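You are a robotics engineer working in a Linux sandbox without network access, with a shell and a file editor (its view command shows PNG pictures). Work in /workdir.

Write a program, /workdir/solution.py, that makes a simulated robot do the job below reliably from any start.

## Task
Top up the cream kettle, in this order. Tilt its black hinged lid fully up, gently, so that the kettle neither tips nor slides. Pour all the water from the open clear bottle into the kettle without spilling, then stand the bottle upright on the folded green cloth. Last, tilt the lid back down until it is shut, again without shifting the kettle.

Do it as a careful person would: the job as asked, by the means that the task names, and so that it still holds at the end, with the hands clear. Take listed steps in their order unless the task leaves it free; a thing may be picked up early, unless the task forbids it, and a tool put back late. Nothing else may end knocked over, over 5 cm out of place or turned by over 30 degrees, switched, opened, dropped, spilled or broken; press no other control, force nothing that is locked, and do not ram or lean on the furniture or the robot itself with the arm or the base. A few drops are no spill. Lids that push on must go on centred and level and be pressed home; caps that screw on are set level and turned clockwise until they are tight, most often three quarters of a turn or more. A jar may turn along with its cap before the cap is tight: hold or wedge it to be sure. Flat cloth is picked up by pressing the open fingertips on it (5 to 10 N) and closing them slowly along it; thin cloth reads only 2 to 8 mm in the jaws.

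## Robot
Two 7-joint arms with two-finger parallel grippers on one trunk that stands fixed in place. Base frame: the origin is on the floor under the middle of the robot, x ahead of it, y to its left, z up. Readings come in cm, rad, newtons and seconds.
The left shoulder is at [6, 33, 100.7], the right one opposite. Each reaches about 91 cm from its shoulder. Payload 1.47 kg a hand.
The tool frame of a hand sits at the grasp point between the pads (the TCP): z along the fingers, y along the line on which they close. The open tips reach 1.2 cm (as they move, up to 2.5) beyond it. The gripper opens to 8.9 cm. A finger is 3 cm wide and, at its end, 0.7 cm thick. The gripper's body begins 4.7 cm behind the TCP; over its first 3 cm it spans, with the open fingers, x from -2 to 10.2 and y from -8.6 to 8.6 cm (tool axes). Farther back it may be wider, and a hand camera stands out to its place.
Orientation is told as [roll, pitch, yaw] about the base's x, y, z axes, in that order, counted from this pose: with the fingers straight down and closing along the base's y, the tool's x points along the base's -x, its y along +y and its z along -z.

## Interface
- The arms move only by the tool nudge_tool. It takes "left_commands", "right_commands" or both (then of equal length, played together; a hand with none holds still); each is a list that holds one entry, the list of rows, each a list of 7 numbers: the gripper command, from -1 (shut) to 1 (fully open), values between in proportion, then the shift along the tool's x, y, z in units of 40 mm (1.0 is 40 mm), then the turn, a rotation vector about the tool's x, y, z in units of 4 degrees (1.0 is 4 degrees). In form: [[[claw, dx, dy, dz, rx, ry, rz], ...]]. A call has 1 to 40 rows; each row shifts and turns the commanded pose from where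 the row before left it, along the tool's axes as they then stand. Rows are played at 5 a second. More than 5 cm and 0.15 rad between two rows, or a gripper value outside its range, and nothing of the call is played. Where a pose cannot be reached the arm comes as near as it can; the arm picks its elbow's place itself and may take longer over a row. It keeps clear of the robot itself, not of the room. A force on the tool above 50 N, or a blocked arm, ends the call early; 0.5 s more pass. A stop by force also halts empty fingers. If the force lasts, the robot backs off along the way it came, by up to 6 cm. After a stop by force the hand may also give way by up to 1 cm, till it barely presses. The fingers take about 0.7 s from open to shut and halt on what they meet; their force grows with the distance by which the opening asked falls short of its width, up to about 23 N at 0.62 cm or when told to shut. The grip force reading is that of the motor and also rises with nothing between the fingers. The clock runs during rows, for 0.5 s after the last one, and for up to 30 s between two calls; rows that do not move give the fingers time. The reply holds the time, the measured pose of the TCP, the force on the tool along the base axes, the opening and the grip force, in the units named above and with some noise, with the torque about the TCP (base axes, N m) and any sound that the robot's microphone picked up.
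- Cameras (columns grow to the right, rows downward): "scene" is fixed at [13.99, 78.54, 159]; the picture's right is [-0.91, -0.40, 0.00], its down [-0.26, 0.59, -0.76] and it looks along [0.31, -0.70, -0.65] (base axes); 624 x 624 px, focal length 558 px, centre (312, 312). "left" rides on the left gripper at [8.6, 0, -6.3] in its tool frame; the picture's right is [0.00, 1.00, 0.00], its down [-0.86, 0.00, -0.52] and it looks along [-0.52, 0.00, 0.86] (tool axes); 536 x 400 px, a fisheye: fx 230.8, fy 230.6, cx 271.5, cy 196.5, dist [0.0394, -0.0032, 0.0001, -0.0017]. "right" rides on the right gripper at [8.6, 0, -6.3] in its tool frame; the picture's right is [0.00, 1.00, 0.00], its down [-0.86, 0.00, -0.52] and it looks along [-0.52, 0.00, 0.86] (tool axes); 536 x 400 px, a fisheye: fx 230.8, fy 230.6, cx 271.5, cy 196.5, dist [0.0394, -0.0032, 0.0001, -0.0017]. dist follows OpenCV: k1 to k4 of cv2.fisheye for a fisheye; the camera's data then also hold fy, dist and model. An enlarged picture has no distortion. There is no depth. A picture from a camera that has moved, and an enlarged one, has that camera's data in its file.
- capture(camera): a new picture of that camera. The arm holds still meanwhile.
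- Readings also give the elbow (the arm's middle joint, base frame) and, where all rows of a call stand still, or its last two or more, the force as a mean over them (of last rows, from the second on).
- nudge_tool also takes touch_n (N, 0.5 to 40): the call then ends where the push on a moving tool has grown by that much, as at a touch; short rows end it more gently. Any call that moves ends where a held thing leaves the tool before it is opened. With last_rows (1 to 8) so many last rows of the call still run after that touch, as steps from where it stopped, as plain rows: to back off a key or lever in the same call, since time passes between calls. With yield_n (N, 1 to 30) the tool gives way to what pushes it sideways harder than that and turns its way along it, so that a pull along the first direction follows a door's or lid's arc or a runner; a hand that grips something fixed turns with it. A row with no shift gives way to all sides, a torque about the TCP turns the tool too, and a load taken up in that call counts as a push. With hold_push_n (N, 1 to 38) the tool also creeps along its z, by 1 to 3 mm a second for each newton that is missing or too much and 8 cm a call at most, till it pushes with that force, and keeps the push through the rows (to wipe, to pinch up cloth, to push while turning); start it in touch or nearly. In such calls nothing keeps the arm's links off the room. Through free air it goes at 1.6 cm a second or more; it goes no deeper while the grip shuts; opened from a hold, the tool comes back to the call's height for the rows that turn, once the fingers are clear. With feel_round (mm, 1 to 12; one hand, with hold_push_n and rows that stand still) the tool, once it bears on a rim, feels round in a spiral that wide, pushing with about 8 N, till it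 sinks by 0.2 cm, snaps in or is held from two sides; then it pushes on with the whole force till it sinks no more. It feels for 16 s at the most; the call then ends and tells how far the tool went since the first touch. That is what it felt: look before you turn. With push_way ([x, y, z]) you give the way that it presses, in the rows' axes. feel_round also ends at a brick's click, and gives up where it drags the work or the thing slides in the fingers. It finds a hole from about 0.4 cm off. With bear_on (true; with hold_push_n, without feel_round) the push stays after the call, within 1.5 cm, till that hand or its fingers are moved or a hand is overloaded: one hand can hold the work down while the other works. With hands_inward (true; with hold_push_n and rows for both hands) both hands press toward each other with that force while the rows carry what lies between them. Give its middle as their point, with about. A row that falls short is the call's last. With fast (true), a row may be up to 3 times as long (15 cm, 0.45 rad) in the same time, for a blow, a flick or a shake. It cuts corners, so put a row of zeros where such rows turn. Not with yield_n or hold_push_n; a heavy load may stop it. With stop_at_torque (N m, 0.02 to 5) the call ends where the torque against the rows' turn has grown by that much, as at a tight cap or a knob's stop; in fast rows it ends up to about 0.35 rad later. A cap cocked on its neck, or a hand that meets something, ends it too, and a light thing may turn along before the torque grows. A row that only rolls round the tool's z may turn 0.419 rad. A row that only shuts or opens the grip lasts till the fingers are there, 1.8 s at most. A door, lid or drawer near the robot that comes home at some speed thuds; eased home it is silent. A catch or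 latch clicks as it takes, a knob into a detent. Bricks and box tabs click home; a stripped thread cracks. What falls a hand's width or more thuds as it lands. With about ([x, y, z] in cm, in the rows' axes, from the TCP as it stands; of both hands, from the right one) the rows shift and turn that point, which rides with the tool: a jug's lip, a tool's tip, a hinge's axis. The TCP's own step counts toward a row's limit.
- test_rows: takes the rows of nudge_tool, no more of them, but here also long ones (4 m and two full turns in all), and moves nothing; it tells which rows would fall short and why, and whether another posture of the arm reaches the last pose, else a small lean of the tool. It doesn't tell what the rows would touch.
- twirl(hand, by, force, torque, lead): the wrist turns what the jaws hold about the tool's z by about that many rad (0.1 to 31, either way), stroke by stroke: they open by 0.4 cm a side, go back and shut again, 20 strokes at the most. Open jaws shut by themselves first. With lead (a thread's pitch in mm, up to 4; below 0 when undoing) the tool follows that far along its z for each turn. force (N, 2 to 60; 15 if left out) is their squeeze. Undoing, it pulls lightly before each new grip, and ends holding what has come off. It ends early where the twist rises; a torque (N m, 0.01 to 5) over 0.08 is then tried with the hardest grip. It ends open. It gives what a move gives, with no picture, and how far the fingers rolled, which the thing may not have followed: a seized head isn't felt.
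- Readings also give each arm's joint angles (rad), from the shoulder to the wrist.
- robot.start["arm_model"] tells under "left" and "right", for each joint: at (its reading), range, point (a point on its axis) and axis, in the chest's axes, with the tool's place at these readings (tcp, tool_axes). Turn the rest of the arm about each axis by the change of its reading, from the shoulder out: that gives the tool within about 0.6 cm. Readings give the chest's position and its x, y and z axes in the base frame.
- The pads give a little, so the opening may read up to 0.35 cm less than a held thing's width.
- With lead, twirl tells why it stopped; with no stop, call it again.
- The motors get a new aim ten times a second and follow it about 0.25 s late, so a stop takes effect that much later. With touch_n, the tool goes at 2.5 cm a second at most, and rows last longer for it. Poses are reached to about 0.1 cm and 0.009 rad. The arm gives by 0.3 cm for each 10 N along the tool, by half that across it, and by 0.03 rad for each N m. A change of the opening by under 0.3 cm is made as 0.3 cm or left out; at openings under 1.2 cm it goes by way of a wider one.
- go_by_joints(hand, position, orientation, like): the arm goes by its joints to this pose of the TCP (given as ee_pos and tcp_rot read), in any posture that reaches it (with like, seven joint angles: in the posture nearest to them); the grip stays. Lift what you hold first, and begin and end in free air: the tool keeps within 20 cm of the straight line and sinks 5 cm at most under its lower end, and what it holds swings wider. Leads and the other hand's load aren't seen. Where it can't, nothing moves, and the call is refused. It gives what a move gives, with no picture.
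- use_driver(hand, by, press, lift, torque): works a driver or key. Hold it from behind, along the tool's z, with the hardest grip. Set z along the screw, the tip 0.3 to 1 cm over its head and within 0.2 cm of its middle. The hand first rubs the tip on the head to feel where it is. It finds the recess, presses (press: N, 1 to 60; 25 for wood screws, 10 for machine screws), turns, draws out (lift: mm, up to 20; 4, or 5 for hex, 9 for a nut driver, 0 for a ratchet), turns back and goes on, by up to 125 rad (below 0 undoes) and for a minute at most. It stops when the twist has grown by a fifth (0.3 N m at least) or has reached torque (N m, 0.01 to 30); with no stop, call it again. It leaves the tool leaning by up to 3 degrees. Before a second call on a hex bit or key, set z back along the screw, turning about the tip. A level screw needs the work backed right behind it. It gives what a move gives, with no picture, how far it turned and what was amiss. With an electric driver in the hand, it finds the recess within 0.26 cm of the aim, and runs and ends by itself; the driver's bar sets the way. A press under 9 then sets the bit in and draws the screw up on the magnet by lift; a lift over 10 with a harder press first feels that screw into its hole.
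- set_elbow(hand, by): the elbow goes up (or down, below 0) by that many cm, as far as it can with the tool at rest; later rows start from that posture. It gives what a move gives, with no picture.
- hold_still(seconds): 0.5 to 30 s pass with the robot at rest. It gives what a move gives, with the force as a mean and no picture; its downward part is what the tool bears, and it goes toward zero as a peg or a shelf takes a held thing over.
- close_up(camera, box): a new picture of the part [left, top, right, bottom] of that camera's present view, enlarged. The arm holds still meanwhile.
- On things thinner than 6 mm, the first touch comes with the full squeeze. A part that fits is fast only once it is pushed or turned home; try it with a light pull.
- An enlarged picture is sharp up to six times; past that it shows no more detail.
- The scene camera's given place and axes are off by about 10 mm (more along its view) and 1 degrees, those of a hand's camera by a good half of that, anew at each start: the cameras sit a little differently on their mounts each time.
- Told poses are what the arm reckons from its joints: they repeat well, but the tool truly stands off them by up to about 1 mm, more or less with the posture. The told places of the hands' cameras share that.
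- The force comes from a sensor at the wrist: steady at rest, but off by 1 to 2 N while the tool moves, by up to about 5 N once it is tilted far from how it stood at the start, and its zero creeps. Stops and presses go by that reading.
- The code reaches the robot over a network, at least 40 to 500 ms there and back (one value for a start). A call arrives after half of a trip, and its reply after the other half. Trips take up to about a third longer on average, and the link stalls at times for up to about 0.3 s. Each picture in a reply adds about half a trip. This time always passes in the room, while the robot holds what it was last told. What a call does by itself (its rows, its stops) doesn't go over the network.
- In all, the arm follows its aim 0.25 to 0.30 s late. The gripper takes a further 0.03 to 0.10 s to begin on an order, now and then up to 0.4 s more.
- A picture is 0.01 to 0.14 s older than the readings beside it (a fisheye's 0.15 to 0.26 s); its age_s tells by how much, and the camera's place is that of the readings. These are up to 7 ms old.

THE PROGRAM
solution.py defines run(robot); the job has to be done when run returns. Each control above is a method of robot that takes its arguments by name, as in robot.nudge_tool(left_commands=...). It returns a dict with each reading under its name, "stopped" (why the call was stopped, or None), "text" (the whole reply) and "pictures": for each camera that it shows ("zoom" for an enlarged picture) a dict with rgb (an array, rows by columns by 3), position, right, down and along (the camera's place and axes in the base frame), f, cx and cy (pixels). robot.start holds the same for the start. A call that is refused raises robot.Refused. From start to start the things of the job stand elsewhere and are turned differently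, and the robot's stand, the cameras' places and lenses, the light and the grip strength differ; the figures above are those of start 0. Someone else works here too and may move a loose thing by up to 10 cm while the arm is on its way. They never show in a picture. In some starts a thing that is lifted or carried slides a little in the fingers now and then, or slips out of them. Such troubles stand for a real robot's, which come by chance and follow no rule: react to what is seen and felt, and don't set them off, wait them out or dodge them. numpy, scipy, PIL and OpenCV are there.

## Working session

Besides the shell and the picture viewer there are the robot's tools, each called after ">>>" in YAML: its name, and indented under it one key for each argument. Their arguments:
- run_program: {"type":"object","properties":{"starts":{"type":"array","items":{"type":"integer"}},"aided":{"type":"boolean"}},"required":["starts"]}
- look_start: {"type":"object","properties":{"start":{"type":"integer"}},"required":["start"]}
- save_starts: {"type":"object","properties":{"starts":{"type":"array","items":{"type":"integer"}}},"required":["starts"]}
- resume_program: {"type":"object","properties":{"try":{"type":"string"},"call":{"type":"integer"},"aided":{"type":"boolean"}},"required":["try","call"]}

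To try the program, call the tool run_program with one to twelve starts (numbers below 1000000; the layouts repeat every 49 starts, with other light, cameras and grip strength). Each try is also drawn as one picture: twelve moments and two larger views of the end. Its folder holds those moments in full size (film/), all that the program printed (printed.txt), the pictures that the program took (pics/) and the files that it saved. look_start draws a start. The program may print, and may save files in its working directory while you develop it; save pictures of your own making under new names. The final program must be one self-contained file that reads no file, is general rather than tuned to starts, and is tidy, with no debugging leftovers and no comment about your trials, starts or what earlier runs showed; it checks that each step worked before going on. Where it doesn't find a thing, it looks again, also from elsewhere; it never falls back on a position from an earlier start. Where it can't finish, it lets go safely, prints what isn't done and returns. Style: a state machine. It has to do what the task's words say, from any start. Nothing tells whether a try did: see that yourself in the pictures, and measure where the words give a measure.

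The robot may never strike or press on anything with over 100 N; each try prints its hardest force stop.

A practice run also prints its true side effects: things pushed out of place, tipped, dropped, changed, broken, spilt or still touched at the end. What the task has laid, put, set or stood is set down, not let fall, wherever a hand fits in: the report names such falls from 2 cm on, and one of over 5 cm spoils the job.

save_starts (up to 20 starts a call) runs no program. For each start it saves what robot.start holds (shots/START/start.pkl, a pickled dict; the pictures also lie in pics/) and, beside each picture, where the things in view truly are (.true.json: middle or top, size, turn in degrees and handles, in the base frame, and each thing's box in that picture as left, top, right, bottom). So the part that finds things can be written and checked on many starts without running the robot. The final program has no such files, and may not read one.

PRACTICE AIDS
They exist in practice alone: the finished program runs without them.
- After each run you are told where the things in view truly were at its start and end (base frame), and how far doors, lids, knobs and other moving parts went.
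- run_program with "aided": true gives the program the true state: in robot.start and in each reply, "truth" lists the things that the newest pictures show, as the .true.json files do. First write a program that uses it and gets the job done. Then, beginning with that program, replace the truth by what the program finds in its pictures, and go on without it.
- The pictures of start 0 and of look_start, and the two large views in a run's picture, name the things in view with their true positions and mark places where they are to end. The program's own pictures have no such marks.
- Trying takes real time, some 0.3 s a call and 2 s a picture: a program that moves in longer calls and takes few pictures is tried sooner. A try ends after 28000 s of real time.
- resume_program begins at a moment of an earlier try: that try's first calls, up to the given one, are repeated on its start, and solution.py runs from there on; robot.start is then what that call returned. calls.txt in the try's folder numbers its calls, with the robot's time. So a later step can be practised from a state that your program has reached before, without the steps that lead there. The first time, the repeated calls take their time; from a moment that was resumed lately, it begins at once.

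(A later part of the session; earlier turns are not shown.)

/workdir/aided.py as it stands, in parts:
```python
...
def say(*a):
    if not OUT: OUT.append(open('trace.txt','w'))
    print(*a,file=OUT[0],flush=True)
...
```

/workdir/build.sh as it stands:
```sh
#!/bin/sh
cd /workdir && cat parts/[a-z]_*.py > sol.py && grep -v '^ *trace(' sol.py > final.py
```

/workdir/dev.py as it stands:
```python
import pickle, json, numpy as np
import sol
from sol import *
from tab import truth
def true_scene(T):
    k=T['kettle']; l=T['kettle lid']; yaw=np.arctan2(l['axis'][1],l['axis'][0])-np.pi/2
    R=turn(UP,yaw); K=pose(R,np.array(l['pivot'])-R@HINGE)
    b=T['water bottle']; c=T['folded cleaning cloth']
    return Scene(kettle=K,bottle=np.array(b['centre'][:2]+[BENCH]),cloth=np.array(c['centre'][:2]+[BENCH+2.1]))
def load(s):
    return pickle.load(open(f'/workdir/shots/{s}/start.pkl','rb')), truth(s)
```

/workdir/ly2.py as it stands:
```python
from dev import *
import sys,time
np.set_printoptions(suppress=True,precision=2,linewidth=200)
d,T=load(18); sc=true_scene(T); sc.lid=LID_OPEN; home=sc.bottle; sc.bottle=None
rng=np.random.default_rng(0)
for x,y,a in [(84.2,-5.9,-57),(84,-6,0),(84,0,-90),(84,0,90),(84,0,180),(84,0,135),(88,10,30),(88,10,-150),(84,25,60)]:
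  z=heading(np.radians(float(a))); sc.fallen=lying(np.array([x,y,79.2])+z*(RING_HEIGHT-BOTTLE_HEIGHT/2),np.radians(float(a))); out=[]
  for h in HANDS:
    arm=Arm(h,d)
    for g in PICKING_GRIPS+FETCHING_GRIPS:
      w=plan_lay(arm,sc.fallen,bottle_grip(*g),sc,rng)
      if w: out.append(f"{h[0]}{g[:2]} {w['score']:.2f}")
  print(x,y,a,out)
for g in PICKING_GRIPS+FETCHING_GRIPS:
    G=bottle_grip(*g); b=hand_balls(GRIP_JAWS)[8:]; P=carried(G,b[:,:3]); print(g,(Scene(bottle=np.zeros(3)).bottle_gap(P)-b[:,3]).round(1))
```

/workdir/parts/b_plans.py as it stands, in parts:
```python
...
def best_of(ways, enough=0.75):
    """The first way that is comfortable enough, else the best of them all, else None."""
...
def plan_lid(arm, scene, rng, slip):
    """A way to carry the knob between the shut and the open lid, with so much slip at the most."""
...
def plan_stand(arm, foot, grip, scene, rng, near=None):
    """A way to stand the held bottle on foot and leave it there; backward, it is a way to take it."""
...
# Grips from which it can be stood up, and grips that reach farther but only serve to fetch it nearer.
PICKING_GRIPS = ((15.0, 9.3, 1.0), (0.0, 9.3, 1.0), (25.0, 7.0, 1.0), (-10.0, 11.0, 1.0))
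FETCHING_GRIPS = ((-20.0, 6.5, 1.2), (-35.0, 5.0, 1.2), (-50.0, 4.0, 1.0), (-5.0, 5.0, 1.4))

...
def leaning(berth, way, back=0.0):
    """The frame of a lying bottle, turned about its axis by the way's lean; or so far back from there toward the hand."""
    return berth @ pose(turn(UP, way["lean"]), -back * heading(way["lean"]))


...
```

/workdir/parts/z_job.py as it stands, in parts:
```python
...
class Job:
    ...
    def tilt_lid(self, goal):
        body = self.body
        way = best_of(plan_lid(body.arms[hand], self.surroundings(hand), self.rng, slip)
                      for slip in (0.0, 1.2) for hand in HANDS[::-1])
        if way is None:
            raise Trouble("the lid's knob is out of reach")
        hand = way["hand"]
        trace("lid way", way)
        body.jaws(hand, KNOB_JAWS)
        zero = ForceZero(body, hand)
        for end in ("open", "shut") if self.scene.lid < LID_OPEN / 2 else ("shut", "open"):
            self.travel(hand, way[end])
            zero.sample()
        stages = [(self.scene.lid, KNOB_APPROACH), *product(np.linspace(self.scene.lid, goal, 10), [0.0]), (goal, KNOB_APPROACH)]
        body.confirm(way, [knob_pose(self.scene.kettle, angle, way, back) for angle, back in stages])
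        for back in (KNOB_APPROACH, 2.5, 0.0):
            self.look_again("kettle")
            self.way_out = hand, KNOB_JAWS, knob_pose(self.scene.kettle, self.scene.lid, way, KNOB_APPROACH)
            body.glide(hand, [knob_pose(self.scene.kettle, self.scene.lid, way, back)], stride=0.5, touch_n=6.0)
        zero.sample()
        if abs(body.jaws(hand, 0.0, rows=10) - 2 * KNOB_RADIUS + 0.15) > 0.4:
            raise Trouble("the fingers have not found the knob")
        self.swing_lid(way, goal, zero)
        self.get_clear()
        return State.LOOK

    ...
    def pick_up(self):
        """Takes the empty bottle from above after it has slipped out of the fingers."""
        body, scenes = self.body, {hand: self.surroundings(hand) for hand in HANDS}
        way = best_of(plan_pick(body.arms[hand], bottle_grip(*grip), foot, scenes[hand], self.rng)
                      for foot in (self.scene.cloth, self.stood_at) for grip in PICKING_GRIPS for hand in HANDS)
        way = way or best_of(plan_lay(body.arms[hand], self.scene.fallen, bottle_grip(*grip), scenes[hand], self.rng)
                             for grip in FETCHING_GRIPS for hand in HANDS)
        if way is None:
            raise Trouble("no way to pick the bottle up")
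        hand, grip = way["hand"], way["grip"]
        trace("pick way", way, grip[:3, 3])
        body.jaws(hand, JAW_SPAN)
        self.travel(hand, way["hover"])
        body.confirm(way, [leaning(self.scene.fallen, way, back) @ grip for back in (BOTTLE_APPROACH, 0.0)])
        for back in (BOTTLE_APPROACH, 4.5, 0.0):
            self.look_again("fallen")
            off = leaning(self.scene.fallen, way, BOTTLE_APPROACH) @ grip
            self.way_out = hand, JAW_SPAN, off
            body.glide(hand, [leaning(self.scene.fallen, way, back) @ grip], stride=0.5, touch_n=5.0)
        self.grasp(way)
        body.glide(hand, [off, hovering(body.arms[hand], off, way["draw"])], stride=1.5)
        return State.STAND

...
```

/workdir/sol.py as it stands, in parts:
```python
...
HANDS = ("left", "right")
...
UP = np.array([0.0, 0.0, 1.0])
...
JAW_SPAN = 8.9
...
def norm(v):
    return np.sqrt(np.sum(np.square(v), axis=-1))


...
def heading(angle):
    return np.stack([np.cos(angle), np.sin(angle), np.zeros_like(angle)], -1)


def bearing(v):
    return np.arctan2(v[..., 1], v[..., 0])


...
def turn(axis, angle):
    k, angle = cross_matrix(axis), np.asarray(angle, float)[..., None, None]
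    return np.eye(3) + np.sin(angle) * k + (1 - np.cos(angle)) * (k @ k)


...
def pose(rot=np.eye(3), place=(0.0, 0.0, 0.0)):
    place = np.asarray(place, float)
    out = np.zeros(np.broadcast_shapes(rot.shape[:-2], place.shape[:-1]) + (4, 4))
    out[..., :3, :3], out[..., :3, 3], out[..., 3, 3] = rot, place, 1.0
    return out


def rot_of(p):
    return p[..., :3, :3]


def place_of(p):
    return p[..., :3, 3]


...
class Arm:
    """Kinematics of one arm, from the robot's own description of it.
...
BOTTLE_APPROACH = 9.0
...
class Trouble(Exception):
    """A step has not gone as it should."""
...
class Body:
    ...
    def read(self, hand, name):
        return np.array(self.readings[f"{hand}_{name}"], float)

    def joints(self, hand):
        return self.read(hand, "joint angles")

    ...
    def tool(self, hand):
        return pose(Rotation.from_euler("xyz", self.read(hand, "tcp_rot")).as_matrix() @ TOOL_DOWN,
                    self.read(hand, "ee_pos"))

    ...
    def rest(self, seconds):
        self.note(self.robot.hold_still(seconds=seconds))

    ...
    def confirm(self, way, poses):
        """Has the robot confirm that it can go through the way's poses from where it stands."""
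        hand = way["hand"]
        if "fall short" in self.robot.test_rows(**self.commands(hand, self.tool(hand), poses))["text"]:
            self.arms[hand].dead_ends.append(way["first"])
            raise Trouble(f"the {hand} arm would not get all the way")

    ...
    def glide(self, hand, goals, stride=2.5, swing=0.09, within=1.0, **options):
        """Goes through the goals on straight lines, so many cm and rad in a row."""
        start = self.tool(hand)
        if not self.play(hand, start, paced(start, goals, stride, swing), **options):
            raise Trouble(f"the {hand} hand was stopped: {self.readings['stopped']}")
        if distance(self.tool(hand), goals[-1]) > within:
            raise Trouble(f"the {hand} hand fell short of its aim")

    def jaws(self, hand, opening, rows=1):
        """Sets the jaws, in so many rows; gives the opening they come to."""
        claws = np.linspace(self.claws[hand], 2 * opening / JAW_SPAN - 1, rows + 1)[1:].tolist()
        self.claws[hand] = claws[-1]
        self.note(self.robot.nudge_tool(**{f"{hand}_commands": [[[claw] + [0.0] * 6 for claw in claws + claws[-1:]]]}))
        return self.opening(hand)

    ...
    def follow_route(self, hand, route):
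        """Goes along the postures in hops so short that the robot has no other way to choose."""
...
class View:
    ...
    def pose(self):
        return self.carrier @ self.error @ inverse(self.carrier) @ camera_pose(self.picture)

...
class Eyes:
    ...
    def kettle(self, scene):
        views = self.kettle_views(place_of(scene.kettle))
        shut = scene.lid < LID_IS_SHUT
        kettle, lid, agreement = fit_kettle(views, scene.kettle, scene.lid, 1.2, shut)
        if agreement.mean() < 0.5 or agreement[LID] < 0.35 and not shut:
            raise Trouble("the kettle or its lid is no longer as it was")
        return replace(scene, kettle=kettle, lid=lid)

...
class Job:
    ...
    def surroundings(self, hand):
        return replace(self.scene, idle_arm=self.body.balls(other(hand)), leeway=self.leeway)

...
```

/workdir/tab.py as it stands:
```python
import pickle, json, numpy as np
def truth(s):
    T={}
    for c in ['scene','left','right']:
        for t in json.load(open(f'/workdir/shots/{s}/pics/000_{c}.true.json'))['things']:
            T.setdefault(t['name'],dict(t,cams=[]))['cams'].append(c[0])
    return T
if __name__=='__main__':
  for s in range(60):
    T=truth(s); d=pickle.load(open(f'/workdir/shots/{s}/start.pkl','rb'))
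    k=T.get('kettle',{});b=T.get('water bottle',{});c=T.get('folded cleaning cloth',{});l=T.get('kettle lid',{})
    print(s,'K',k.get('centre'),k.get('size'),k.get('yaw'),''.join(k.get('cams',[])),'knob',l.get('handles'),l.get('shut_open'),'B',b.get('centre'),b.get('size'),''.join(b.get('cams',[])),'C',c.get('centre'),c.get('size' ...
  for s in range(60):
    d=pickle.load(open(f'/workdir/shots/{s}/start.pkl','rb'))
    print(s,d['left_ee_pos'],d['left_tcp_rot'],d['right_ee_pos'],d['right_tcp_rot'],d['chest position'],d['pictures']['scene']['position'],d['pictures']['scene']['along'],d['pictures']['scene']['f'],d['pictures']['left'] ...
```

```bash
cd /workdir && python3 - <<'EOF'
def sub(path, old, new):
    s=open(path).read(); assert s.count(old)==1,(path,old,s.count(old))
    open(path,'w').write(s.replace(old,new))
B='parts/b_plans.py'
sub(B,'(25.0, 7.0, 1.0), (-10.0, 11.0, 1.0))','(25.0, 7.0, 1.0), (-10.0, 11.0, 1.0), (40.0, 11.5, 1.0))')
sub(B,'(-50.0, 4.0, 1.0)','(-45.0, 4.0, 1.2)')
EOF
./build.sh; python3 ly2.py
```

```text
84.2 -5.9 -57 ['l(-20.0, 6.5) 0.20', 'l(-35.0, 5.0) 0.95', 'l(-45.0, 4.0) 1.00', 'r(-20.0, 6.5) 0.42', 'r(-35.0, 5.0) 0.30', 'r(-45.0, 4.0) 0.12', 'r(-5.0, 5.0) 0.47']
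84 -6 0 ['l(-20.0, 6.5) 0.20', 'l(-35.0, 5.0) 0.84', 'l(-45.0, 4.0) 0.82', 'r(-20.0, 6.5) 0.14', 'r(-35.0, 5.0) 0.85', 'r(-45.0, 4.0) 0.84']
84 0 -90 ['l(0.0, 9.3) 0.02', 'l(-10.0, 11.0) 0.04', 'l(-20.0, 6.5) 0.37', 'l(-35.0, 5.0) 0.39', 'l(-45.0, 4.0) 0.30', 'l(-5.0, 5.0) 0.44', 'r(15.0, 9.3) 0.01']
84 0 90 ['l(15.0, 9.3) 0.03', 'l(40.0, 11.5) 0.11', 'r(0.0, 9.3) 0.02', 'r(-10.0, 11.0) 0.03', 'r(-5.0, 5.0) 0.20']
84 0 180 ['l(40.0, 11.5) 0.92', 'r(40.0, 11.5) 0.62']
84 0 135 ['l(40.0, 11.5) 0.92', 'r(40.0, 11.5) 0.06']
88 10 30 ['l(-20.0, 6.5) 0.56', 'l(-35.0, 5.0) 0.91', 'l(-45.0, 4.0) 1.00', 'l(-5.0, 5.0) 0.40', 'r(-45.0, 4.0) 0.53']
88 10 -150 ['l(40.0, 11.5) 0.53']
84 25 60 ['l(15.0, 9.3) 0.29', 'l(0.0, 9.3) 0.69', 'l(25.0, 7.0) 0.14', 'l(-10.0, 11.0) 0.72', 'l(-20.0, 6.5) 0.97', 'l(-35.0, 5.0) 1.00', 'l(-45.0, 4.0) 0.99', 'l(-5.0, 5.0) 0.99']
(15.0, 9.3, 1.0) [4.8 4.8 2.4 2.4 5.4 5.4 9.1 6.9 7.1 3.2]
(0.0, 9.3, 1.0) [5.  5.  2.7 2.7 5.9 5.9 9.4 6.2 8.4 5.9]
(25.0, 7.0, 1.0) [4.6 4.6 2.  2.  4.7 4.7 8.3 7.  5.4 1.1]
(-10.0, 11.0, 1.0) [4.9 4.9 2.6 2.6 5.7 5.7 9.2 5.3 9.1 7.4]
(40.0, 11.5, 1.0) [5.  5.  2.4 2.4 4.7 4.7 7.3 7.3 3.  0.9]
(-20.0, 6.5, 1.2) [4.9 4.9 2.4 2.4 5.3 5.3 8.6 4.3 9.  7.2]
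(-35.0, 5.0, 1.2) [4.3 4.3 1.6 1.6 3.9 3.9 6.7 1.9 9.1 8.4]
(-45.0, 4.0, 1.2) [3.8 3.8 0.8 0.8 2.6 2.6 4.9 0.1 8.6 8.7]
(-5.0, 5.0, 1.4) [5.3 5.3 3.  3.  6.2 6.2 9.7 6.2 8.3 5.8]
```

>>> resume_program:
  try: "028_start18"
  call: 196
  aided: true

```text
start 18: the program ran to its end; ended at 619 s after 244 calls; force stops 0; side effects: none; picture: runs/034_start18/film.png
truly, at the start (base frame, cm): kettle lid middle [75.0, -22.9, 95.9], turned to -0.0 degrees (shut 0.0, open 82.0); water bottle middle [55.3, 15.3, 86.6], turned 60.0 degrees; kettle middle [76.7, -25.2, 85.8], turned -54.0 degrees; folded cleaning cloth middle [59.5, 44.3, 77.0], turned 21.0 degrees
truly, at the end (base frame, cm): kettle lid middle [75.1, -22.8, 95.9], turned to -0.0 degrees (shut 0.0, open 82.0); water bottle middle [59.6, 44.0, 88.7], turned 15.0 degrees; kettle middle [76.7, -25.1, 85.8], turned -54.0 degrees; folded cleaning cloth middle [59.5, 44.3, 77.0], turned 21.0 degrees
truly, parts that move: kettle lid turns from 0 (shut) to 82 (open) degrees: -0 at the start, -0 to 82 on the way, -0 at the end; kettle switch turns from 0 (shut) to 14 (open) degrees: 0 at the start, 0 to 0 on the way, 0 at the end
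The kettle is topped up and shut, and the bottle stands on the cloth.
```

```bash
cd /workdir; grep -v swing runs/034_start18/trace.txt | cut -c1-180
```

```text
293 s: survey the bench
293 s: see what is left to do
    fallen [57.5  5.  79.2] 0 0.06 
    fallen [ 88.  -49.   79.2] 0 0.14 
    fallen [ 89.14 -13.49  79.1 ] 2 0.9 
    eye 0 everything K[ 0.17  0.07 -0.04] yaw0.5 lid81.3/82.0 F[ 0.1  -0.14 -0.1 ] head -57/33.0 tilt 90 C[ 0.  -0.3 -0.1]
293 s: pick the fallen bottle up
    pick way {lean:0.17 draw:0.39 score:0.91 hand:left} [-1.2  0.   5. ] 
    fallen [ 89.19 -13.51  79.27] 2 0.92 
    eye 1 fallen F[ 0.15 -0.16  0.07] head -57/33.0 tilt 90
    fallen [ 89.13 -13.48  79.19] 2 0.75 
    eye 2 fallen F[ 0.09 -0.14 -0.01] head -57/33.0 tilt 90
    fallen [ 89.16 -13.5   79.17] 2 0.73 
    eye 3 fallen F[ 0.12 -0.15 -0.03] head -57/33.0 tilt 90
    eye 4 grip [-0.09  0.01  0.2 ] tilt 90/90 grip [-1.2  0.   5. ]
349 s: stand the bottle down
    eye 5 grip [ 0.08 -0.02  0.27] tilt 90/90 grip [-1.2  0.   5. ]
349 s: lay the bottle down nearer
    down [ 0.   -0.17 -0.07] 
388 s: see what is left to do
    fallen [64.46 14.7  78.99] 3 0.87 
    eye 6 everything K[ 0.18  0.06 -0.04] yaw0.6 lid81.3/82.0 F[ 0.48 -0.2  -0.11] head 0/89.0 tilt 89 C[ 0.  -0.3 -0.1]
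401 s: pick the fallen bottle up
    pick way {lean:-0. draw:0.09 score:1. hand:left} [-1.   0.   9.3] 
    fallen [64.5  14.87 78.81] 2 0.86 
    eye 7 fallen F[ 0.52 -0.03 -0.29] head 0/89.0 tilt 89
    fallen [64.5  14.87 78.85] 2 0.71 
    eye 8 fallen F[ 0.52 -0.26 -0.25] head 2/89.0 tilt 89
    fallen [64.49 14.87 78.83] 2 0.47 
    eye 9 fallen F[ 0.51 -0.03 -0.27] head 0/89.0 tilt 89
    eye 10 grip [ 0.23 -0.01  0.4 ] tilt 90/90 grip [-1.   0.   9.3]
453 s: stand the bottle down
    eye 11 grip [0.2  0.01 0.63] tilt 92/91 grip [-1.59  0.    8.91]
    stand way {facing:-0.53 score:1. hand:left} [59.5 44.  78. ] 
    eye 12 grip [-0.06  0.01 -0.26] tilt 1/1 grip [-1.35  0.    9.76]
    eye 13 cloth C[-0.5 -0.3 -0.1]
    eye 14 grip [-0.1   0.01 -0.22] tilt 0/1 grip [-1.35  0.    9.76]
    eye 15 cloth C[-0.5 -0.3 -0.1]
    down [-0.03  0.07 -0.2 ] 
497 s: see what is left to do
    eye 16 everything K[ 0.17  0.06 -0.04] yaw0.6 lid81.3/82.0 B[-0.   -0.16 -0.2 ] C[-0.5 -0.3 -0.1]
500 s: tilt the lid shut
    lid way {spin:-1.82 lean:1.05 slip:0. score:0.99 hand:right} 
    eye 17 kettle K[ 0.37  0.16 -0.16] yaw0.4 lid81.1/82.0
    eye 18 kettle K[ 0.36  0.21 -0.09] yaw0.5 lid81.0/82.0
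    eye 19 kettle K[ 0.36  0.19 -0.09] yaw0.4 lid81.0/82.0
600 s: see what is left to do
    eye 20 everything K[ 0.14 -0.08 -0.01] yaw0.5 lid-0.0/-0.0 B[-0.   -0.16 -0.24] C[-0.5 -0.3 -0.1]
The kettle is topped up and shut, and the bottle stands on the cloth.
```

View /workdir/runs/034_start18/film.png

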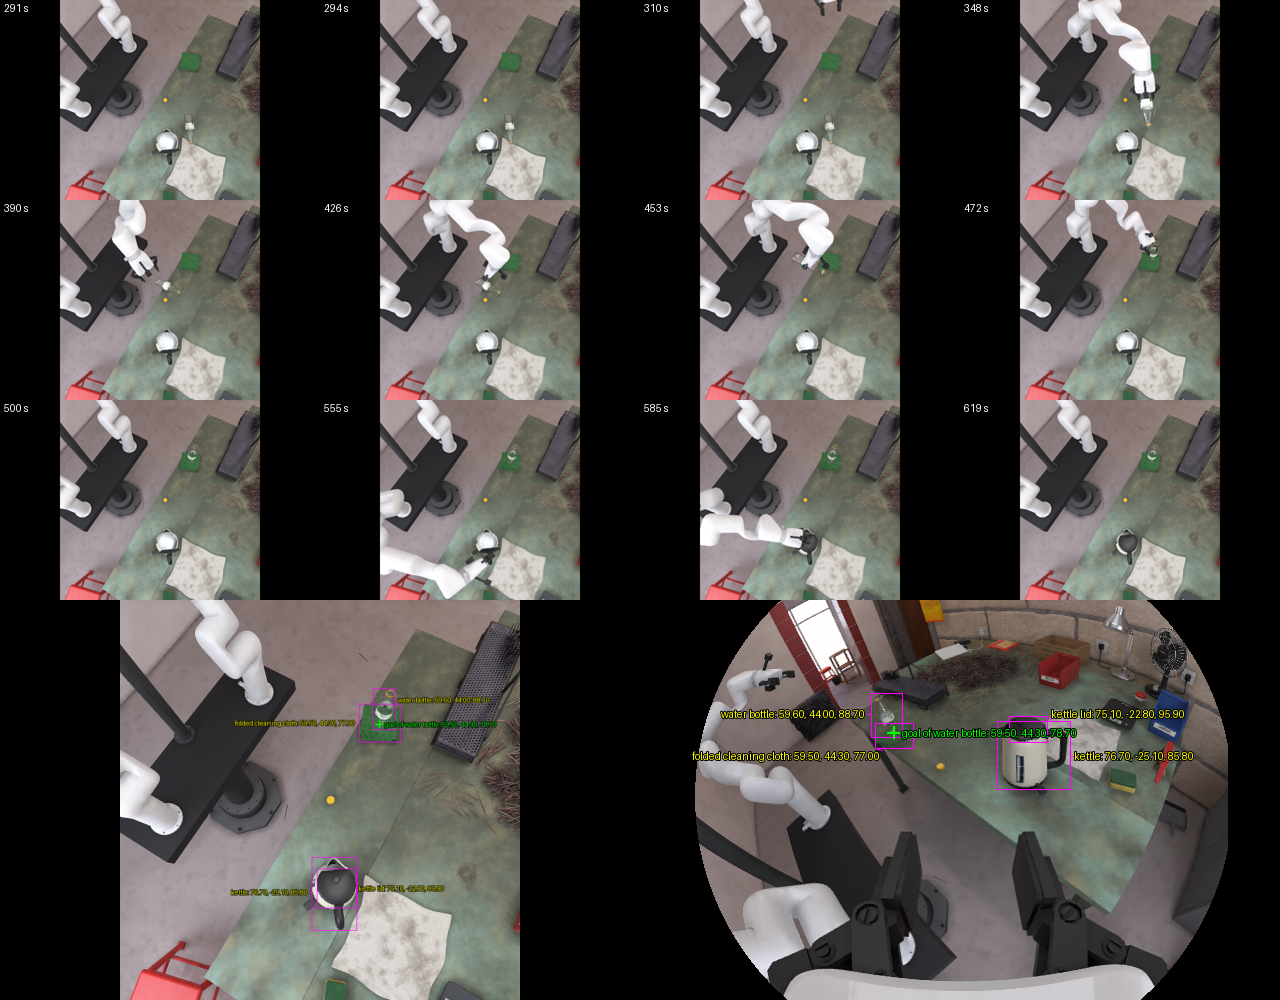

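```bash
cd /workdir && python3 - <<'EOF'
def sub(path, old, new):
    s=open(path).read(); assert s.count(old)==1,(path,old,s.count(old))
    open(path,'w').write(s.replace(old,new))
J='parts/z_job.py'
sub(J,'''        body.confirm(way, [leaning(self.scene.fallen, way, back) @ grip for back in (BOTTLE_APPROACH, 0.0)])
        for back in (BOTTLE_APPROACH, 4.5, 0.0):
''','''        body.confirm(way, [leaning(self.scene.fallen, way, back) @ grip for back in (BOTTLE_APPROACH, 0.0)])
        for back in (BOTTLE_APPROACH, 0.0):
''')
EOF
./build.sh; cat t.py; cat > tl.py <<'EOF'
from dev import *
import sys,time
np.set_printoptions(suppress=True,precision=2,linewidth=200)
rng=np.random.default_rng(int(sys.argv[1]))
for s in range(int(sys.argv[1]),49,2):
    d,T=load(s); sc=true_scene(T); out=[]; t=time.time()
    for rep in range(4):
        s2=replace(sc,bottle=sc.cloth) if rep%2 else sc
        s2=replace(s2,kettle=s2.kettle@pose(turn(UP,rng.normal(0,.012)),rng.normal(0,.2,3)*[1,1,.3]))
        w=best_of(plan_lid(Arm(h,d),s2,rng,slip) for slip in (0.0,1.2) for h in HANDS[::-1])
        out.append('NONE' if w is None else f"{w['hand'][0]}{w['score']:.2f}/{w['slip']:.1f}")
    print(s,place_of(sc.kettle)[:2].round(0),round(np.degrees(bearing(sc.kettle[:3,0]))),*out,f'{(time.time()-t)/4:.0f}s',flush=True)
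EOF
export OMP_NUM_THREADS=1; python3 tl.py 0 > t0.txt 2>&1 & python3 tl.py 1 > t1.txt 2>&1; wait; cat t0.txt t1.txt | sort -n
```

```text
from dev import *
import time,sys
D=np.degrees
for s in list(map(int,sys.argv[2:]) if sys.argv[2:] else range(49))[int(sys.argv[1])::2]:
    d,T=load(s); sc=true_scene(T); rng=np.random.default_rng(0); t=time.time(); A={h:Arm(h,d) for h in HANDS}
    w=best_of(plan_lid(A[h],sc,rng,slip) for slip in (0,1.2) for h in ('right','left'))
    out=f"lid {w['hand'][0]} {w['score']:.2f} sp{D(wrap(w['spin'])):4.0f} ln{D(w['lean']):3.0f} sl{D(w['slip']):3.0f}" if w else 'lid -'
    sc.lid=LID_OPEN
    w=best_of(plan_take_and_pour(A[h],bottle_grip(*g),v,sc,rng) for g in GRIPS for h in HANDS for v in ((-2,0),(0,2)))
    if w:
        y=w['pour']; c=plan_stand(A[w['hand']],sc.cloth,w['grip'],sc,rng,y['ready'])
        r=c and plan_route(A[w['hand']],y['ready'],c['first'],replace(sc,bottle=None),rng,inverse(w['grip'])) is not None
        out+=f" | {w['hand'][0]} {w['score']:.2f} h{w['grip'][2,3]} tf{D(w['facing']):4.0f} f{D(y['facing']):4.0f} v{D(y['veer']):4.0f} w{y['wary']:.1f} set {c and round(c['score'],2)} {r} {y['ready'].round(1)}"
    print(f"{s:2d}",place_of(sc.kettle)[:2].round(0),f"{T['kettle']['yaw']:4.0f}",out,round(time.time()-t),flush=True)
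0 [ 69. -17.] 116 r1.00/0.0 r1.00/0.0 r1.00/0.0 r1.00/0.0 2s
1 [ 68. -26.] -133 r1.00/0.0 r1.00/0.0 r1.00/0.0 r1.00/0.0 2s
2 [ 71. -33.] 162 r1.00/0.0 r1.00/0.0 r1.00/0.0 r0.96/0.0 2s
3 [ 58. -34.] 69 r1.00/0.0 r1.00/0.0 r1.00/0.0 r1.00/0.0 2s
4 [ 60. -23.] 56 r1.00/0.0 r1.00/0.0 r1.00/0.0 r1.00/0.0 1s
5 [ 63. -28.] -92 r1.00/0.0 r1.00/0.0 r1.00/0.0 r1.00/0.0 2s
6 [ 70. -44.] 29 r0.72/0.0 r0.71/0.0 r0.68/0.0 r0.73/0.0 2s
7 [ 57. -26.] -171 r1.00/0.0 r1.00/0.0 r1.00/0.0 r1.00/0.0 1s
8 [ 69. -36.] -110 r1.00/0.0 r1.00/0.0 r1.00/0.0 r1.00/0.0 2s
9 [ 68. -26.] 89 r1.00/0.0 r1.00/0.0 r1.00/0.0 r1.00/0.0 1s
10 [67. -8.] -72 r1.00/0.0 r1.00/0.0 r1.00/0.0 r1.00/0.0 1s
11 [69. -1.] -73 r1.00/0.0 r1.00/0.0 r1.00/0.0 r1.00/0.0 2s
12 [ 72. -33.] 150 r1.00/0.0 r1.00/0.0 r1.00/0.0 r1.00/0.0 2s
13 [ 56. -28.] -148 r0.95/0.0 r0.95/0.0 r0.94/0.0 r0.94/0.0 2s
14 [ 80. -20.] 168 r0.96/0.0 r0.92/0.0 r0.98/0.0 r0.98/0.0 2s
15 [67. -8.] -171 r0.98/0.0 r0.99/0.0 r0.97/0.0 r0.97/0.0 2s
16 [ 65. -36.] 176 r1.00/0.0 r1.00/0.0 r1.00/0.0 r1.00/0.0 2s
17 [ 60. -35.] -68 r1.00/0.0 r1.00/0.0 r1.00/0.0 r1.00/0.0 1s
18 [ 75. -23.] -54 r1.00/0.0 r1.00/0.0 r1.00/0.0 r1.00/0.0 1s
19 [ 61. -38.] -97 r1.00/0.0 r1.00/0.0 r1.00/0.0 r1.00/0.0 2s
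20 [ 61. -27.] -81 r1.00/0.0 r1.00/0.0 r1.00/0.0 r1.00/0.0 2s
21 [ 75. -18.] 176 r0.84/0.0 r0.85/0.0 r0.86/0.0 r0.78/0.0 2s
22 [77. -5.] 162 r0.98/0.0 r1.00/0.0 r0.99/0.0 r1.00/0.0 1s
23 [ 76. -20.] -137 r1.00/0.0 r0.98/0.0 r0.98/0.0 r1.00/0.0 2s
24 [ 70. -22.] 177 r1.00/0.0 r1.00/0.0 r1.00/0.0 r1.00/0.0 2s
25 [ 56. -27.] -20 r1.00/0.0 r1.00/0.0 r1.00/0.0 r1.00/0.0 1s
26 [75. -7.] -109 r0.89/0.0 r0.95/0.0 r0.88/0.0 r0.84/0.0 1s
27 [ 64. -36.] 41 r1.00/0.0 r1.00/0.0 r1.00/0.0 r1.00/0.0 1s
28 [ 55. -25.] -54 r1.00/0.0 r1.00/0.0 r1.00/0.0 r1.00/0.0 1s
29 [ 64. -29.] 131 r1.00/0.0 r1.00/0.0 r1.00/0.0 r1.00/0.0 2s
30 [ 66. -20.] 173 r1.00/0.0 r1.00/0.0 r1.00/0.0 r1.00/0.0 2s
31 [ 64. -28.] -173 r1.00/0.0 r1.00/0.0 r1.00/0.0 r1.00/0.0 2s
32 [ 60. -19.] 37 l1.00/0.0 l1.00/0.0 l1.00/0.0 l1.00/0.0 2s
33 [ 79. -19.] -99 r1.00/0.0 r1.00/0.0 r1.00/0.0 r1.00/0.0 2s
34 [ 66. -29.] 124 r1.00/0.0 r1.00/0.0 r1.00/0.0 r1.00/0.0 2s
35 [ 68. -31.] -139 r1.00/0.0 r1.00/0.0 r1.00/0.0 r1.00/0.0 2s
36 [ 73. -26.] 136 r1.00/0.0 r1.00/0.0 r1.00/0.0 r1.00/0.0 2s
37 [ 68. -24.] -100 r1.00/0.0 r1.00/0.0 r1.00/0.0 r1.00/0.0 2s
38 [ 61. -22.] -26 r1.00/0.0 r1.00/0.0 r1.00/0.0 r1.00/0.0 1s
39 [ 57. -34.] -49 r1.00/0.0 r1.00/0.0 r1.00/0.0 r1.00/0.0 1s
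40 [ 68. -36.] -12 NONE r0.21/0.4 r0.23/0.9 r0.21/0.9 1s
41 [ 59. -30.] 34 r1.00/0.0 r1.00/0.0 r0.99/0.0 r1.00/0.0 1s
42 [ 67. -16.] -63 r1.00/0.0 r1.00/0.0 r1.00/0.0 r1.00/0.0 1s
43 [ 48. -15.] 20 l1.00/0.0 l1.00/0.0 l1.00/0.0 l1.00/0.0 2s
44 [ 65. -22.] -87 r1.00/0.0 r1.00/0.0 r1.00/0.0 r1.00/0.0 2s
45 [ 60. -28.] -109 r1.00/0.0 r1.00/0.0 r1.00/0.0 r1.00/0.0 2s
46 [ 72. -19.] -61 r1.00/0.0 r1.00/0.0 r1.00/0.0 r1.00/0.0 2s
47 [ 77. -25.] 163 r0.93/0.0 r0.85/0.0 r0.85/0.0 r0.87/0.0 2s
48 [ 67. -25.] -91 r1.00/0.0 r1.00/0.0 r1.00/0.0 r1.00/0.0 2s
```

```bash
cd /workdir && cat > tl2.py <<'EOF'
from dev import *
import sys,time,sol
np.set_printoptions(suppress=True,precision=2,linewidth=200)
rng=np.random.default_rng(0)
d,T=load(40); sc=true_scene(T); S=sol.search
for count,rounds in ((2000,4),(2000,7),(8000,7)):
  sol.search=lambda arm,spans,reh,rng,c,r,near=None: S(arm,spans,reh,rng,count,rounds,near)
  for slip in (0,1.2,1.8):
    for rep in range(3):
      t=time.time(); w=plan_lid(Arm('right',d),sc,rng,slip)
      print(count,rounds,slip,w and f"{w['score']:.2f} spin {w['spin']:.2f} lean {w['lean']:.2f} slip {w['slip']:.2f} {w['first']} {w['shut']}",round(time.time()-t),flush=True)
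EOF
python3 tl2.py
```

```text
2000 4 0 None 0
2000 4 0 None 0
2000 4 0 None 0
2000 4 1.2 0.08 spin -2.91 lean 0.76 slip 0.89 [-0.39  0.66  0.44  1.01 -0.07  1.27  0.14] [-0.71 -0.33  0.59  2.18  0.52  0.53 -0.47] 0
2000 4 1.2 0.06 spin -2.71 lean 1.45 slip 0.20 [-0.35  0.63  0.24  1.05  0.3   1.26 -0.05] [-0.63 -0.53  0.38  2.45  2.1   0.63 -2.05] 0
2000 4 1.2 0.11 spin -2.81 lean 0.51 slip 1.14 [-0.53  0.68  0.62  1.05 -0.08  1.24  0.14] [-0.89 -0.13  0.76  1.87  0.28  0.88 -0.37] 0
2000 4 1.8 0.02 spin -2.60 lean 0.42 slip 1.23 [ 0.    0.67 -0.45  1.04  0.86  1.4  -0.28] [ 0.42  0.02 -0.55  1.7   0.23  1.06 -0.55] 0
2000 4 1.8 None 0
2000 4 1.8 0.22 spin -2.97 lean 0.12 slip 1.54 [-0.11  0.62 -0.02  1.01  0.17  1.27  0.05] [-0.03  0.35 -0.02  1.16  0.01  1.51 -0.02] 0
2000 7 0 None 0
2000 7 0 None 0
2000 7 0 None 0
2000 7 1.2 None 1
2000 7 1.2 0.26 spin 3.37 lean 1.41 slip 0.25 [-0.59  0.74  0.85  1.02 -0.38  1.29  0.28] [-1.02 -0.42  0.6   2.58 -0.78 -0.76  0.8 ] 1
2000 7 1.2 0.23 spin -2.86 lean 1.27 slip 0.39 [-0.15  0.61 -0.01  1.03  0.29  1.27 -0.02] [ 0.   -0.39  0.04  2.29  2.18  0.05 -2.18] 1
2000 7 1.8 0.02 spin -2.61 lean 1.44 slip 0.21 [-0.65  0.72  0.72  1.09  0.07  1.2   0.04] [-1.97  1.03  2.2   2.53  0.82 -0.35 -1.54] 1
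2000 7 1.8 0.00 spin -2.58 lean 0.56 slip 1.09 [ 0.01  0.67 -0.48  1.05  0.89  1.4  -0.29] [ 0.41 -0.11 -0.53  1.89  0.26  0.87 -0.61] 1
2000 7 1.8 0.00 spin -2.58 lean 1.30 slip 0.36 [-0.28  0.63  0.05  1.08  0.56  1.28 -0.18] [-0.42 -0.41  0.16  2.37  1.71  0.63 -1.87] 1
8000 7 0 None 1
8000 7 0 None 1
8000 7 0 None 1
8000 7 1.2 0.15 spin -2.90 lean 1.22 slip 0.43 [ 0.    0.63 -0.25  1.02  0.4   1.3  -0.06] [ 0.29 -0.35 -0.24  2.17  2.61 -0.1  -2.68] 2
8000 7 1.2 0.19 spin 3.35 lean 1.32 slip 0.33 [-0.49  0.69  0.65  1.01 -0.25  1.28  0.22] [-2.29  0.51  2.52  2.58  0.72 -0.54 -0.86] 2
8000 7 1.2 0.09 spin -2.78 lean 1.45 slip 0.20 [-0.55  0.7   0.66  1.04 -0.08  1.24  0.13] [-1.96  0.86  2.22  2.62  0.59 -0.61 -1.15] 2
8000 7 1.8 0.23 spin -2.99 lean 0.29 slip 1.37 [-0.04  0.62 -0.13  1.01  0.22  1.28  0.03] [ 0.09  0.12 -0.14  1.54  0.02  1.2  -0.01] 2
8000 7 1.8 0.17 spin -2.84 lean 0.75 slip 0.91 [ 0.06  0.64 -0.38  1.03  0.55  1.31 -0.13] [ 0.24 -0.28 -0.3   2.19  0.09  0.49 -0.24] 2
8000 7 1.8 0.24 spin -2.88 lean 1.08 slip 0.58 [-0.13  0.61 -0.03  1.03  0.28  1.27 -0.01] [-0.05 -0.37  0.11  2.41  1.06  0.04 -1.04] 2
```

```bash
cd /workdir && sed -i 's/for slip in (0.0, 1.2) for hand/for slip in (0.0, 0.6, 1.2, 1.2) for hand/' parts/z_job.py && ./build.sh && cat > km.py <<'EOF'
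import pickle,glob,sys,numpy as np
np.set_printoptions(suppress=True,precision=1,linewidth=220)
for f in sorted(sum([glob.glob(f'/workdir/runs/{r}_*/log.pkl') for r in sys.argv[1:]],[])):
    L=pickle.load(open(f,'rb')); last=None; out=[]; first=None; mt=0
    for n,k,r in L:
        T={t['name']:t for t in r.get('truth',[])}
        if 'kettle' not in T or 'kettle lid' not in T: continue
        c=np.array(T['kettle']['centre']); mt=max(mt,T['kettle']['tilt'])
        if first is None: first=last=c
        if np.abs(c-last).max()>0.15:
            rows=k.get('left_commands',k.get('right_commands',[[[0]*7]]))[0]; kind='jaws' if n=='nudge_tool' and not np.any(np.array(rows)[:,1:]) else n[:5]
            out.append(f"{kind}@{T['kettle lid']['now']:.0f}:{np.linalg.norm(c-last):.1f}"); last=c
    if first is not None: print(f.split('/')[-2],f'total {np.linalg.norm(c-first):.1f} tilt {mt}',*out)
EOF
python3 km.py 026 028 032; grep swing runs/032_start94/trace.txt | cut -c1-170
```

```text
026_start10 total 0.1 tilt 0
026_start11 total 0.2 tilt 0 nudge@4:0.2
026_start12 total 0.3 tilt 0 jaws@82:0.2
026_start13 total 0.1 tilt 0
026_start14 total 0.0 tilt 2
026_start5 total 0.2 tilt 0 nudge@38:0.2
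026_start7 total 0.1 tilt 0
026_start8 total 0.0 tilt 0
028_start15 total 0.1 tilt 0
028_start16 total 0.0 tilt 0
028_start17 total 0.1 tilt 0
028_start18 total 0.1 tilt 0
028_start19 total 0.4 tilt 0 nudge@25:0.2 nudge@52:0.2
028_start20 total 0.4 tilt 0 jaws@0:0.2 nudge@38:0.2
028_start23 total 0.1 tilt 2
028_start24 total 0.0 tilt 2
028_start25 total 0.0 tilt 0
028_start26 total 0.0 tilt 0
028_start27 total 0.1 tilt 0
028_start29 total 0.0 tilt 0
032_start65 total 0.1 tilt 0
032_start87 total 0.1 tilt 0
032_start88 total 0.2 tilt 0 nudge@18:0.2
032_start89 total 0.1 tilt 0
032_start90 total 0.0 tilt 0
032_start91 total 0.0 tilt 0
032_start92 total 0.1 tilt 0
032_start93 total 0.1 tilt 0 nudge@77:0.2
032_start94 total 0.5 tilt 0 nudge@64:0.2 nudge@81:0.2 nudge@77:0.2
032_start95 total 0.1 tilt 1
032_start96 total 0.1 tilt 2
032_start97 total 0.0 tilt 0
    swing -0. [ 0.84 -1.34  2.44] 2.62 [ 0.08 -0.01  0.11] lid -0.0 [59.2, -31.3, 85.8] -108.0 0
    swing -0. [ 1.83 -0.64  0.64] 0.61 [ 0.1  -0.02  0.12] lid -0.0 [59.2, -31.4, 85.8] -108.0 0
    swing 4.96 [ 2.05 -0.36 -1.14] -1.17 [ 0.13 -0.02  0.1 ] lid 4.5 [59.2, -31.4, 85.8] -108.0 0
    swing 9.93 [-0.12  1.02 -0.8 ] -1.14 [ 0.13 -0.01  0.09] lid 10.0 [59.2, -31.4, 85.8] -108.0 0
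    swing 14.89 [ 0.9   0.   -1.75] -1.64 [ 0.14 -0.01  0.06] lid 14.8 [59.2, -31.4, 85.8] -108.0 0
    swing 19.85 [ 0.54  0.39 -0.4 ] -0.65 [ 0.15 -0.    0.06] lid 19.6 [59.2, -31.4, 85.8] -108.0 0
    swing 24.82 [-0.13  1.48 -0.84] -1.54 [0.15 0.02 0.05] lid 24.5 [59.2, -31.4, 85.8] -108.0 0
    swing 29.78 [0.3  0.38 0.03] -0.32 [0.15 0.02 0.05] lid 29.4 [59.2, -31.4, 85.8] -108.0 0
    swing 34.75 [-1.47  0.18 -1.59] -0.74 [0.13 0.02 0.02] lid 34.5 [59.2, -31.4, 85.8] -109.0 0
    swing 39.71 [-0.53  0.77 -0.61] -0.8 [0.12 0.03 0.02] lid 39.2 [59.2, -31.3, 85.8] -108.0 0
    swing 44.67 [-0.8   0.57  0.19] -0.17 [0.11 0.04 0.02] lid 44.4 [59.2, -31.3, 85.8] -108.0 0
    swing 49.64 [-0.77  0.77 -0.81] -0.76 [0.1  0.05 0.01] lid 49.0 [59.2, -31.4, 85.8] -109.0 0
    swing 54.6 [-1.33  0.57 -0.39] -0.23 [0.08 0.06 0.  ] lid 54.0 [59.2, -31.3, 85.8] -109.0 0
    swing 59.57 [-0.4   1.27 -0.17] -1.09 [ 0.08  0.08 -0.  ] lid 59.2 [59.2, -31.4, 85.8] -109.0 0
    swing 64.53 [-0.96  0.76  0.57] -0.34 [0.06 0.09 0.01] lid 64.0 [59.1, -31.4, 85.8] -109.0 0
    swing 69.49 [-1.53  1.36 -0.09] -0.81 [0.04 0.11 0.01] lid 68.7 [59.1, -31.4, 85.8] -109.0 0
    swing 74.46 [-0.9   1.85  0.05] -1.47 [0.03 0.13 0.01] lid 73.6 [59.1, -31.4, 85.8] -109.0 0
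    swing 79.42 [-2.47  2.03 -1.09] -1. [-0.01  0.16 -0.01] lid 78.2 [59.1, -31.4, 85.8] -109.0 0
    swing 79.42 [-2.57  1.93 -0.39] -0.96 [-0.04  0.19 -0.01] lid 78.3 [59.1, -31.4, 85.8] -109.0 0
    swing 79.42 [-1.78 -0.18 -0.19] 0.75 [-0.07  0.19 -0.02] lid 78.0 [59.1, -31.4, 85.8] -109.0 0
    swing 80.8 [-1.37  0.85 -0.17] -0.35 [-0.09  0.2  -0.02] lid 79.3 [59.0, -31.4, 85.8] -109.0 0
    swing 81.7 [-1.47  1.47 -0.26] -0.87 [-0.11  0.22 -0.02] lid 80.0 [59.0, -31.4, 85.8] -109.0 0
    swing 82.4 [-3.66  1.57 -0.16] -0.31 [-0.16  0.24 -0.02] lid 80.4 [59.0, -31.4, 85.8] -109.0 0
    swing 82.4 [-0.76  1.47 -0.36] -1.08 [-0.17  0.26 -0.03] lid 80.9 [59.0, -31.4, 85.8] -109.0 0
    swing 83.1 [-2.36 -0.72  0.45] 1.32 [-0.2   0.25 -0.02] lid 81.3 [58.9, -31.4, 85.8] -109.0 0
    swing 83.1 [-1.06  0.18  0.35] 0.09 [-0.22  0.26 -0.02] lid 81.4 [58.9, -31.4, 85.8] -109.0 0
    swing 83.8 [-0.65  0.3  -0.13] -0.05 [-0.23  0.26 -0.02] lid 81.9 [58.9, -31.4, 85.8] -110.0 0
    swing 79.56 [-0.22 -1.3   2.97] -0.92 [ 0.06 -0.03  0.19] lid 81.5 [58.8, -31.4, 85.8] -110.0 0
    swing 79.56 [-0.12 -1.2   2.67] -0.83 [ 0.05 -0.05  0.22] lid 81.5 [58.8, -31.4, 85.8] -110.0 0
    swing 79.56 [-1.22  0.1   0.57] -0.24 [ 0.04 -0.05  0.23] lid 81.5 [58.8, -31.4, 85.8] -110.0 0
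    swing 74.75 [ 1.15 -0.18 -1.09] 0.17 [ 0.05 -0.05  0.22] lid 76.7 [58.7, -31.4, 85.8] -110.0 0
    swing 69.94 [-0.18 -1.26 -0.85] -1.21 [ 0.05 -0.07  0.21] lid 72.0 [58.7, -31.4, 85.8] -110.0 0
    swing 65.13 [-1.11  0.05  0.5 ] -0.38 [ 0.03 -0.07  0.21] lid 67.2 [58.7, -31.4, 85.8] -110.0 0
    swing 60.32 [ 0.36 -0.73 -0.93] -0.36 [ 0.04 -0.08  0.2 ] lid 62.5 [58.7, -31.4, 85.8] -110.0 0
    swing 55.51 [ 1.63 -1.03 -0.76] -0.19 [ 0.06 -0.09  0.19] lid 57.8 [58.7, -31.4, 85.8] -110.0 0
    swing 50.69 [-0.3  -0.72 -1.28] -0.25 [ 0.06 -0.1   0.17] lid 52.7 [58.7, -31.5, 85.8] -110.0 0
    swing 45.88 [ 0.06 -1.12 -0.49] -0.7 [ 0.06 -0.12  0.16] lid 48.1 [58.7, -31.5, 85.8] -110.0 0
    swing 41.07 [ 0.73 -0.83  0.21] -0.56 [ 0.07 -0.13  0.17] lid 43.8 [58.6, -31.5, 85.8] -110.0 0
    swing 36.26 [ 0.5  -0.62  0.51] -0.64 [ 0.08 -0.14  0.17] lid 39.3 [58.6, -31.5, 85.8] -110.0 0
    swing 31.45 [ 1.86 -0.61 -0.18] 0.16 [ 0.1  -0.15  0.17] lid 34.2 [58.6, -31.5, 85.8] -110.0 0
    swing 26.64 [ 2.23 -0.31 -0.25] 0.5 [ 0.13 -0.15  0.17] lid 29.3 [58.6, -31.5, 85.8] -111.0 0
    swing 21.82 [ 0.79 -1.4  -0.23] -0.49 [ 0.14 -0.17  0.16] lid 24.3 [58.6, -31.5, 85.8] -111.0 0
    swing 17.01 [-0.04 -0.39  0.81] -0.89 [ 0.14 -0.18  0.18] lid 19.9 [58.6, -31.5, 85.8] -110.0 0
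    swing 12.2 [ 2.13 -0.77 -0.74] 0.64 [ 0.17 -0.19  0.17] lid 15.3 [58.7, -31.5, 85.8] -110.0 0
    swing 7.39 [ 1.3  -0.86 -0.19] 0.02 [ 0.19 -0.2   0.16] lid 10.5 [58.7, -31.5, 85.8] -110.0 0
    swing 2.58 [ 0.37 -1.34  0.37] -0.74 [ 0.2  -0.22  0.17] lid 5.7 [58.7, -31.5, 85.8] -110.0 0
    swing 1.2 [-0.03 -1.06 -0.5 ] 0.15 [ 0.2  -0.23  0.16] lid 4.1 [58.7, -31.5, 85.8] -110.0 0
    swing 0.3 [ 3.76 -0.88 -0.59] 0.71 [ 0.25 -0.25  0.15] lid 3.8 [58.7, -31.5, 85.8] -110.0 0
    swing 0.3 [ 0.66 -1.57  0.01] -0.4 [ 0.26 -0.27  0.15] lid 3.6 [58.7, -31.5, 85.8] -110.0 0
    swing -0.4 [ 0.36 -0.38 -0.48] 0.39 [ 0.26 -0.27  0.15] lid 2.7 [58.7, -31.5, 85.8] -111.0 0
    swing -1.1 [ 3.46 -1.19 -0.27] 0.28 [ 0.31 -0.29  0.14] lid 2.3 [58.7, -31.5, 85.8] -111.0 0
    swing -1.1 [-0.15 -0.4   0.43] -0.53 [ 0.31 -0.3   0.15] lid 2.1 [58.8, -31.5, 85.8] -111.0 0
    swing -1.8 [ 3.56 -0.6  -1.06] 1.2 [ 0.36 -0.3   0.13] lid 1.5 [58.8, -31.5, 85.8] -110.0 0
    swing -1.8 [ 0.56 -1.6  -0.86] 0.47 [ 0.37 -0.33  0.12] lid 1.3 [58.8, -31.5, 85.8] -110.0 0
```

```bash
cd /workdir && cat > faults.py <<'EOF'
"""Development only: exercises the recovery paths."""
import aided, sol
from aided import *
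class FaultyJob(Job):
    def __init__(s,robot):
        super().__init__(robot); s.n=Counter(); s.r=np.random.default_rng(int(abs(robot.start['pictures']['scene']['position'][0])*1000))
        s.plan={'kettle':{int(s.r.integers(1,4)),int(s.r.integers(8,10))},'bottle':{int(s.r.integers(2,6))},'cloth':{int(s.r.integers(1,3))}}
        s.dropped=False; say('plan',s.plan)
    def look_again(s,thing):
        s.n[thing]+=1
        if s.n[thing] in s.plan.get(thing,()): raise Trouble(f'INJECTED {thing} {s.n[thing]}')
        super().look_again(thing)
    def stand(s):
        if s.poured and not s.dropped:
            s.dropped=True; hand=s.hold.hand
            way=plan_stand(s.body.arms[hand],s.scene.cloth,s.hold.grip,s.surroundings(hand),s.rng,s.body.joints(hand)) or plan_stand(s.body.arms[hand],s.stood_at,s.hold.grip,s.surroundings(hand),s.rng)
            route=s.route(hand,way['first']); n=int(s.r.integers(7,20)); s.body.follow_route(hand,route[:n])
            t=s.body.tool(hand); s.body.glide(hand,[pose(turn(heading(s.r.uniform(0,6.3)),0.25)@rot_of(t),place_of(t))],within=9)
            s.body.jaws(hand,JAW_SPAN); s.body.rest(1.0); s.body.jaws(hand,0.0); raise Trouble('INJECTED drop')
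        return super().stand()
def run(robot):
    aided.Job=FaultyJob; aided.run(robot)
EOF
cat > solution.py <<'EOF'
import sys; sys.path.insert(0,'/workdir')
import faults
def run(robot): faults.run(robot)
EOF
python3 -c "import faults"
```

```text
(no output)
```

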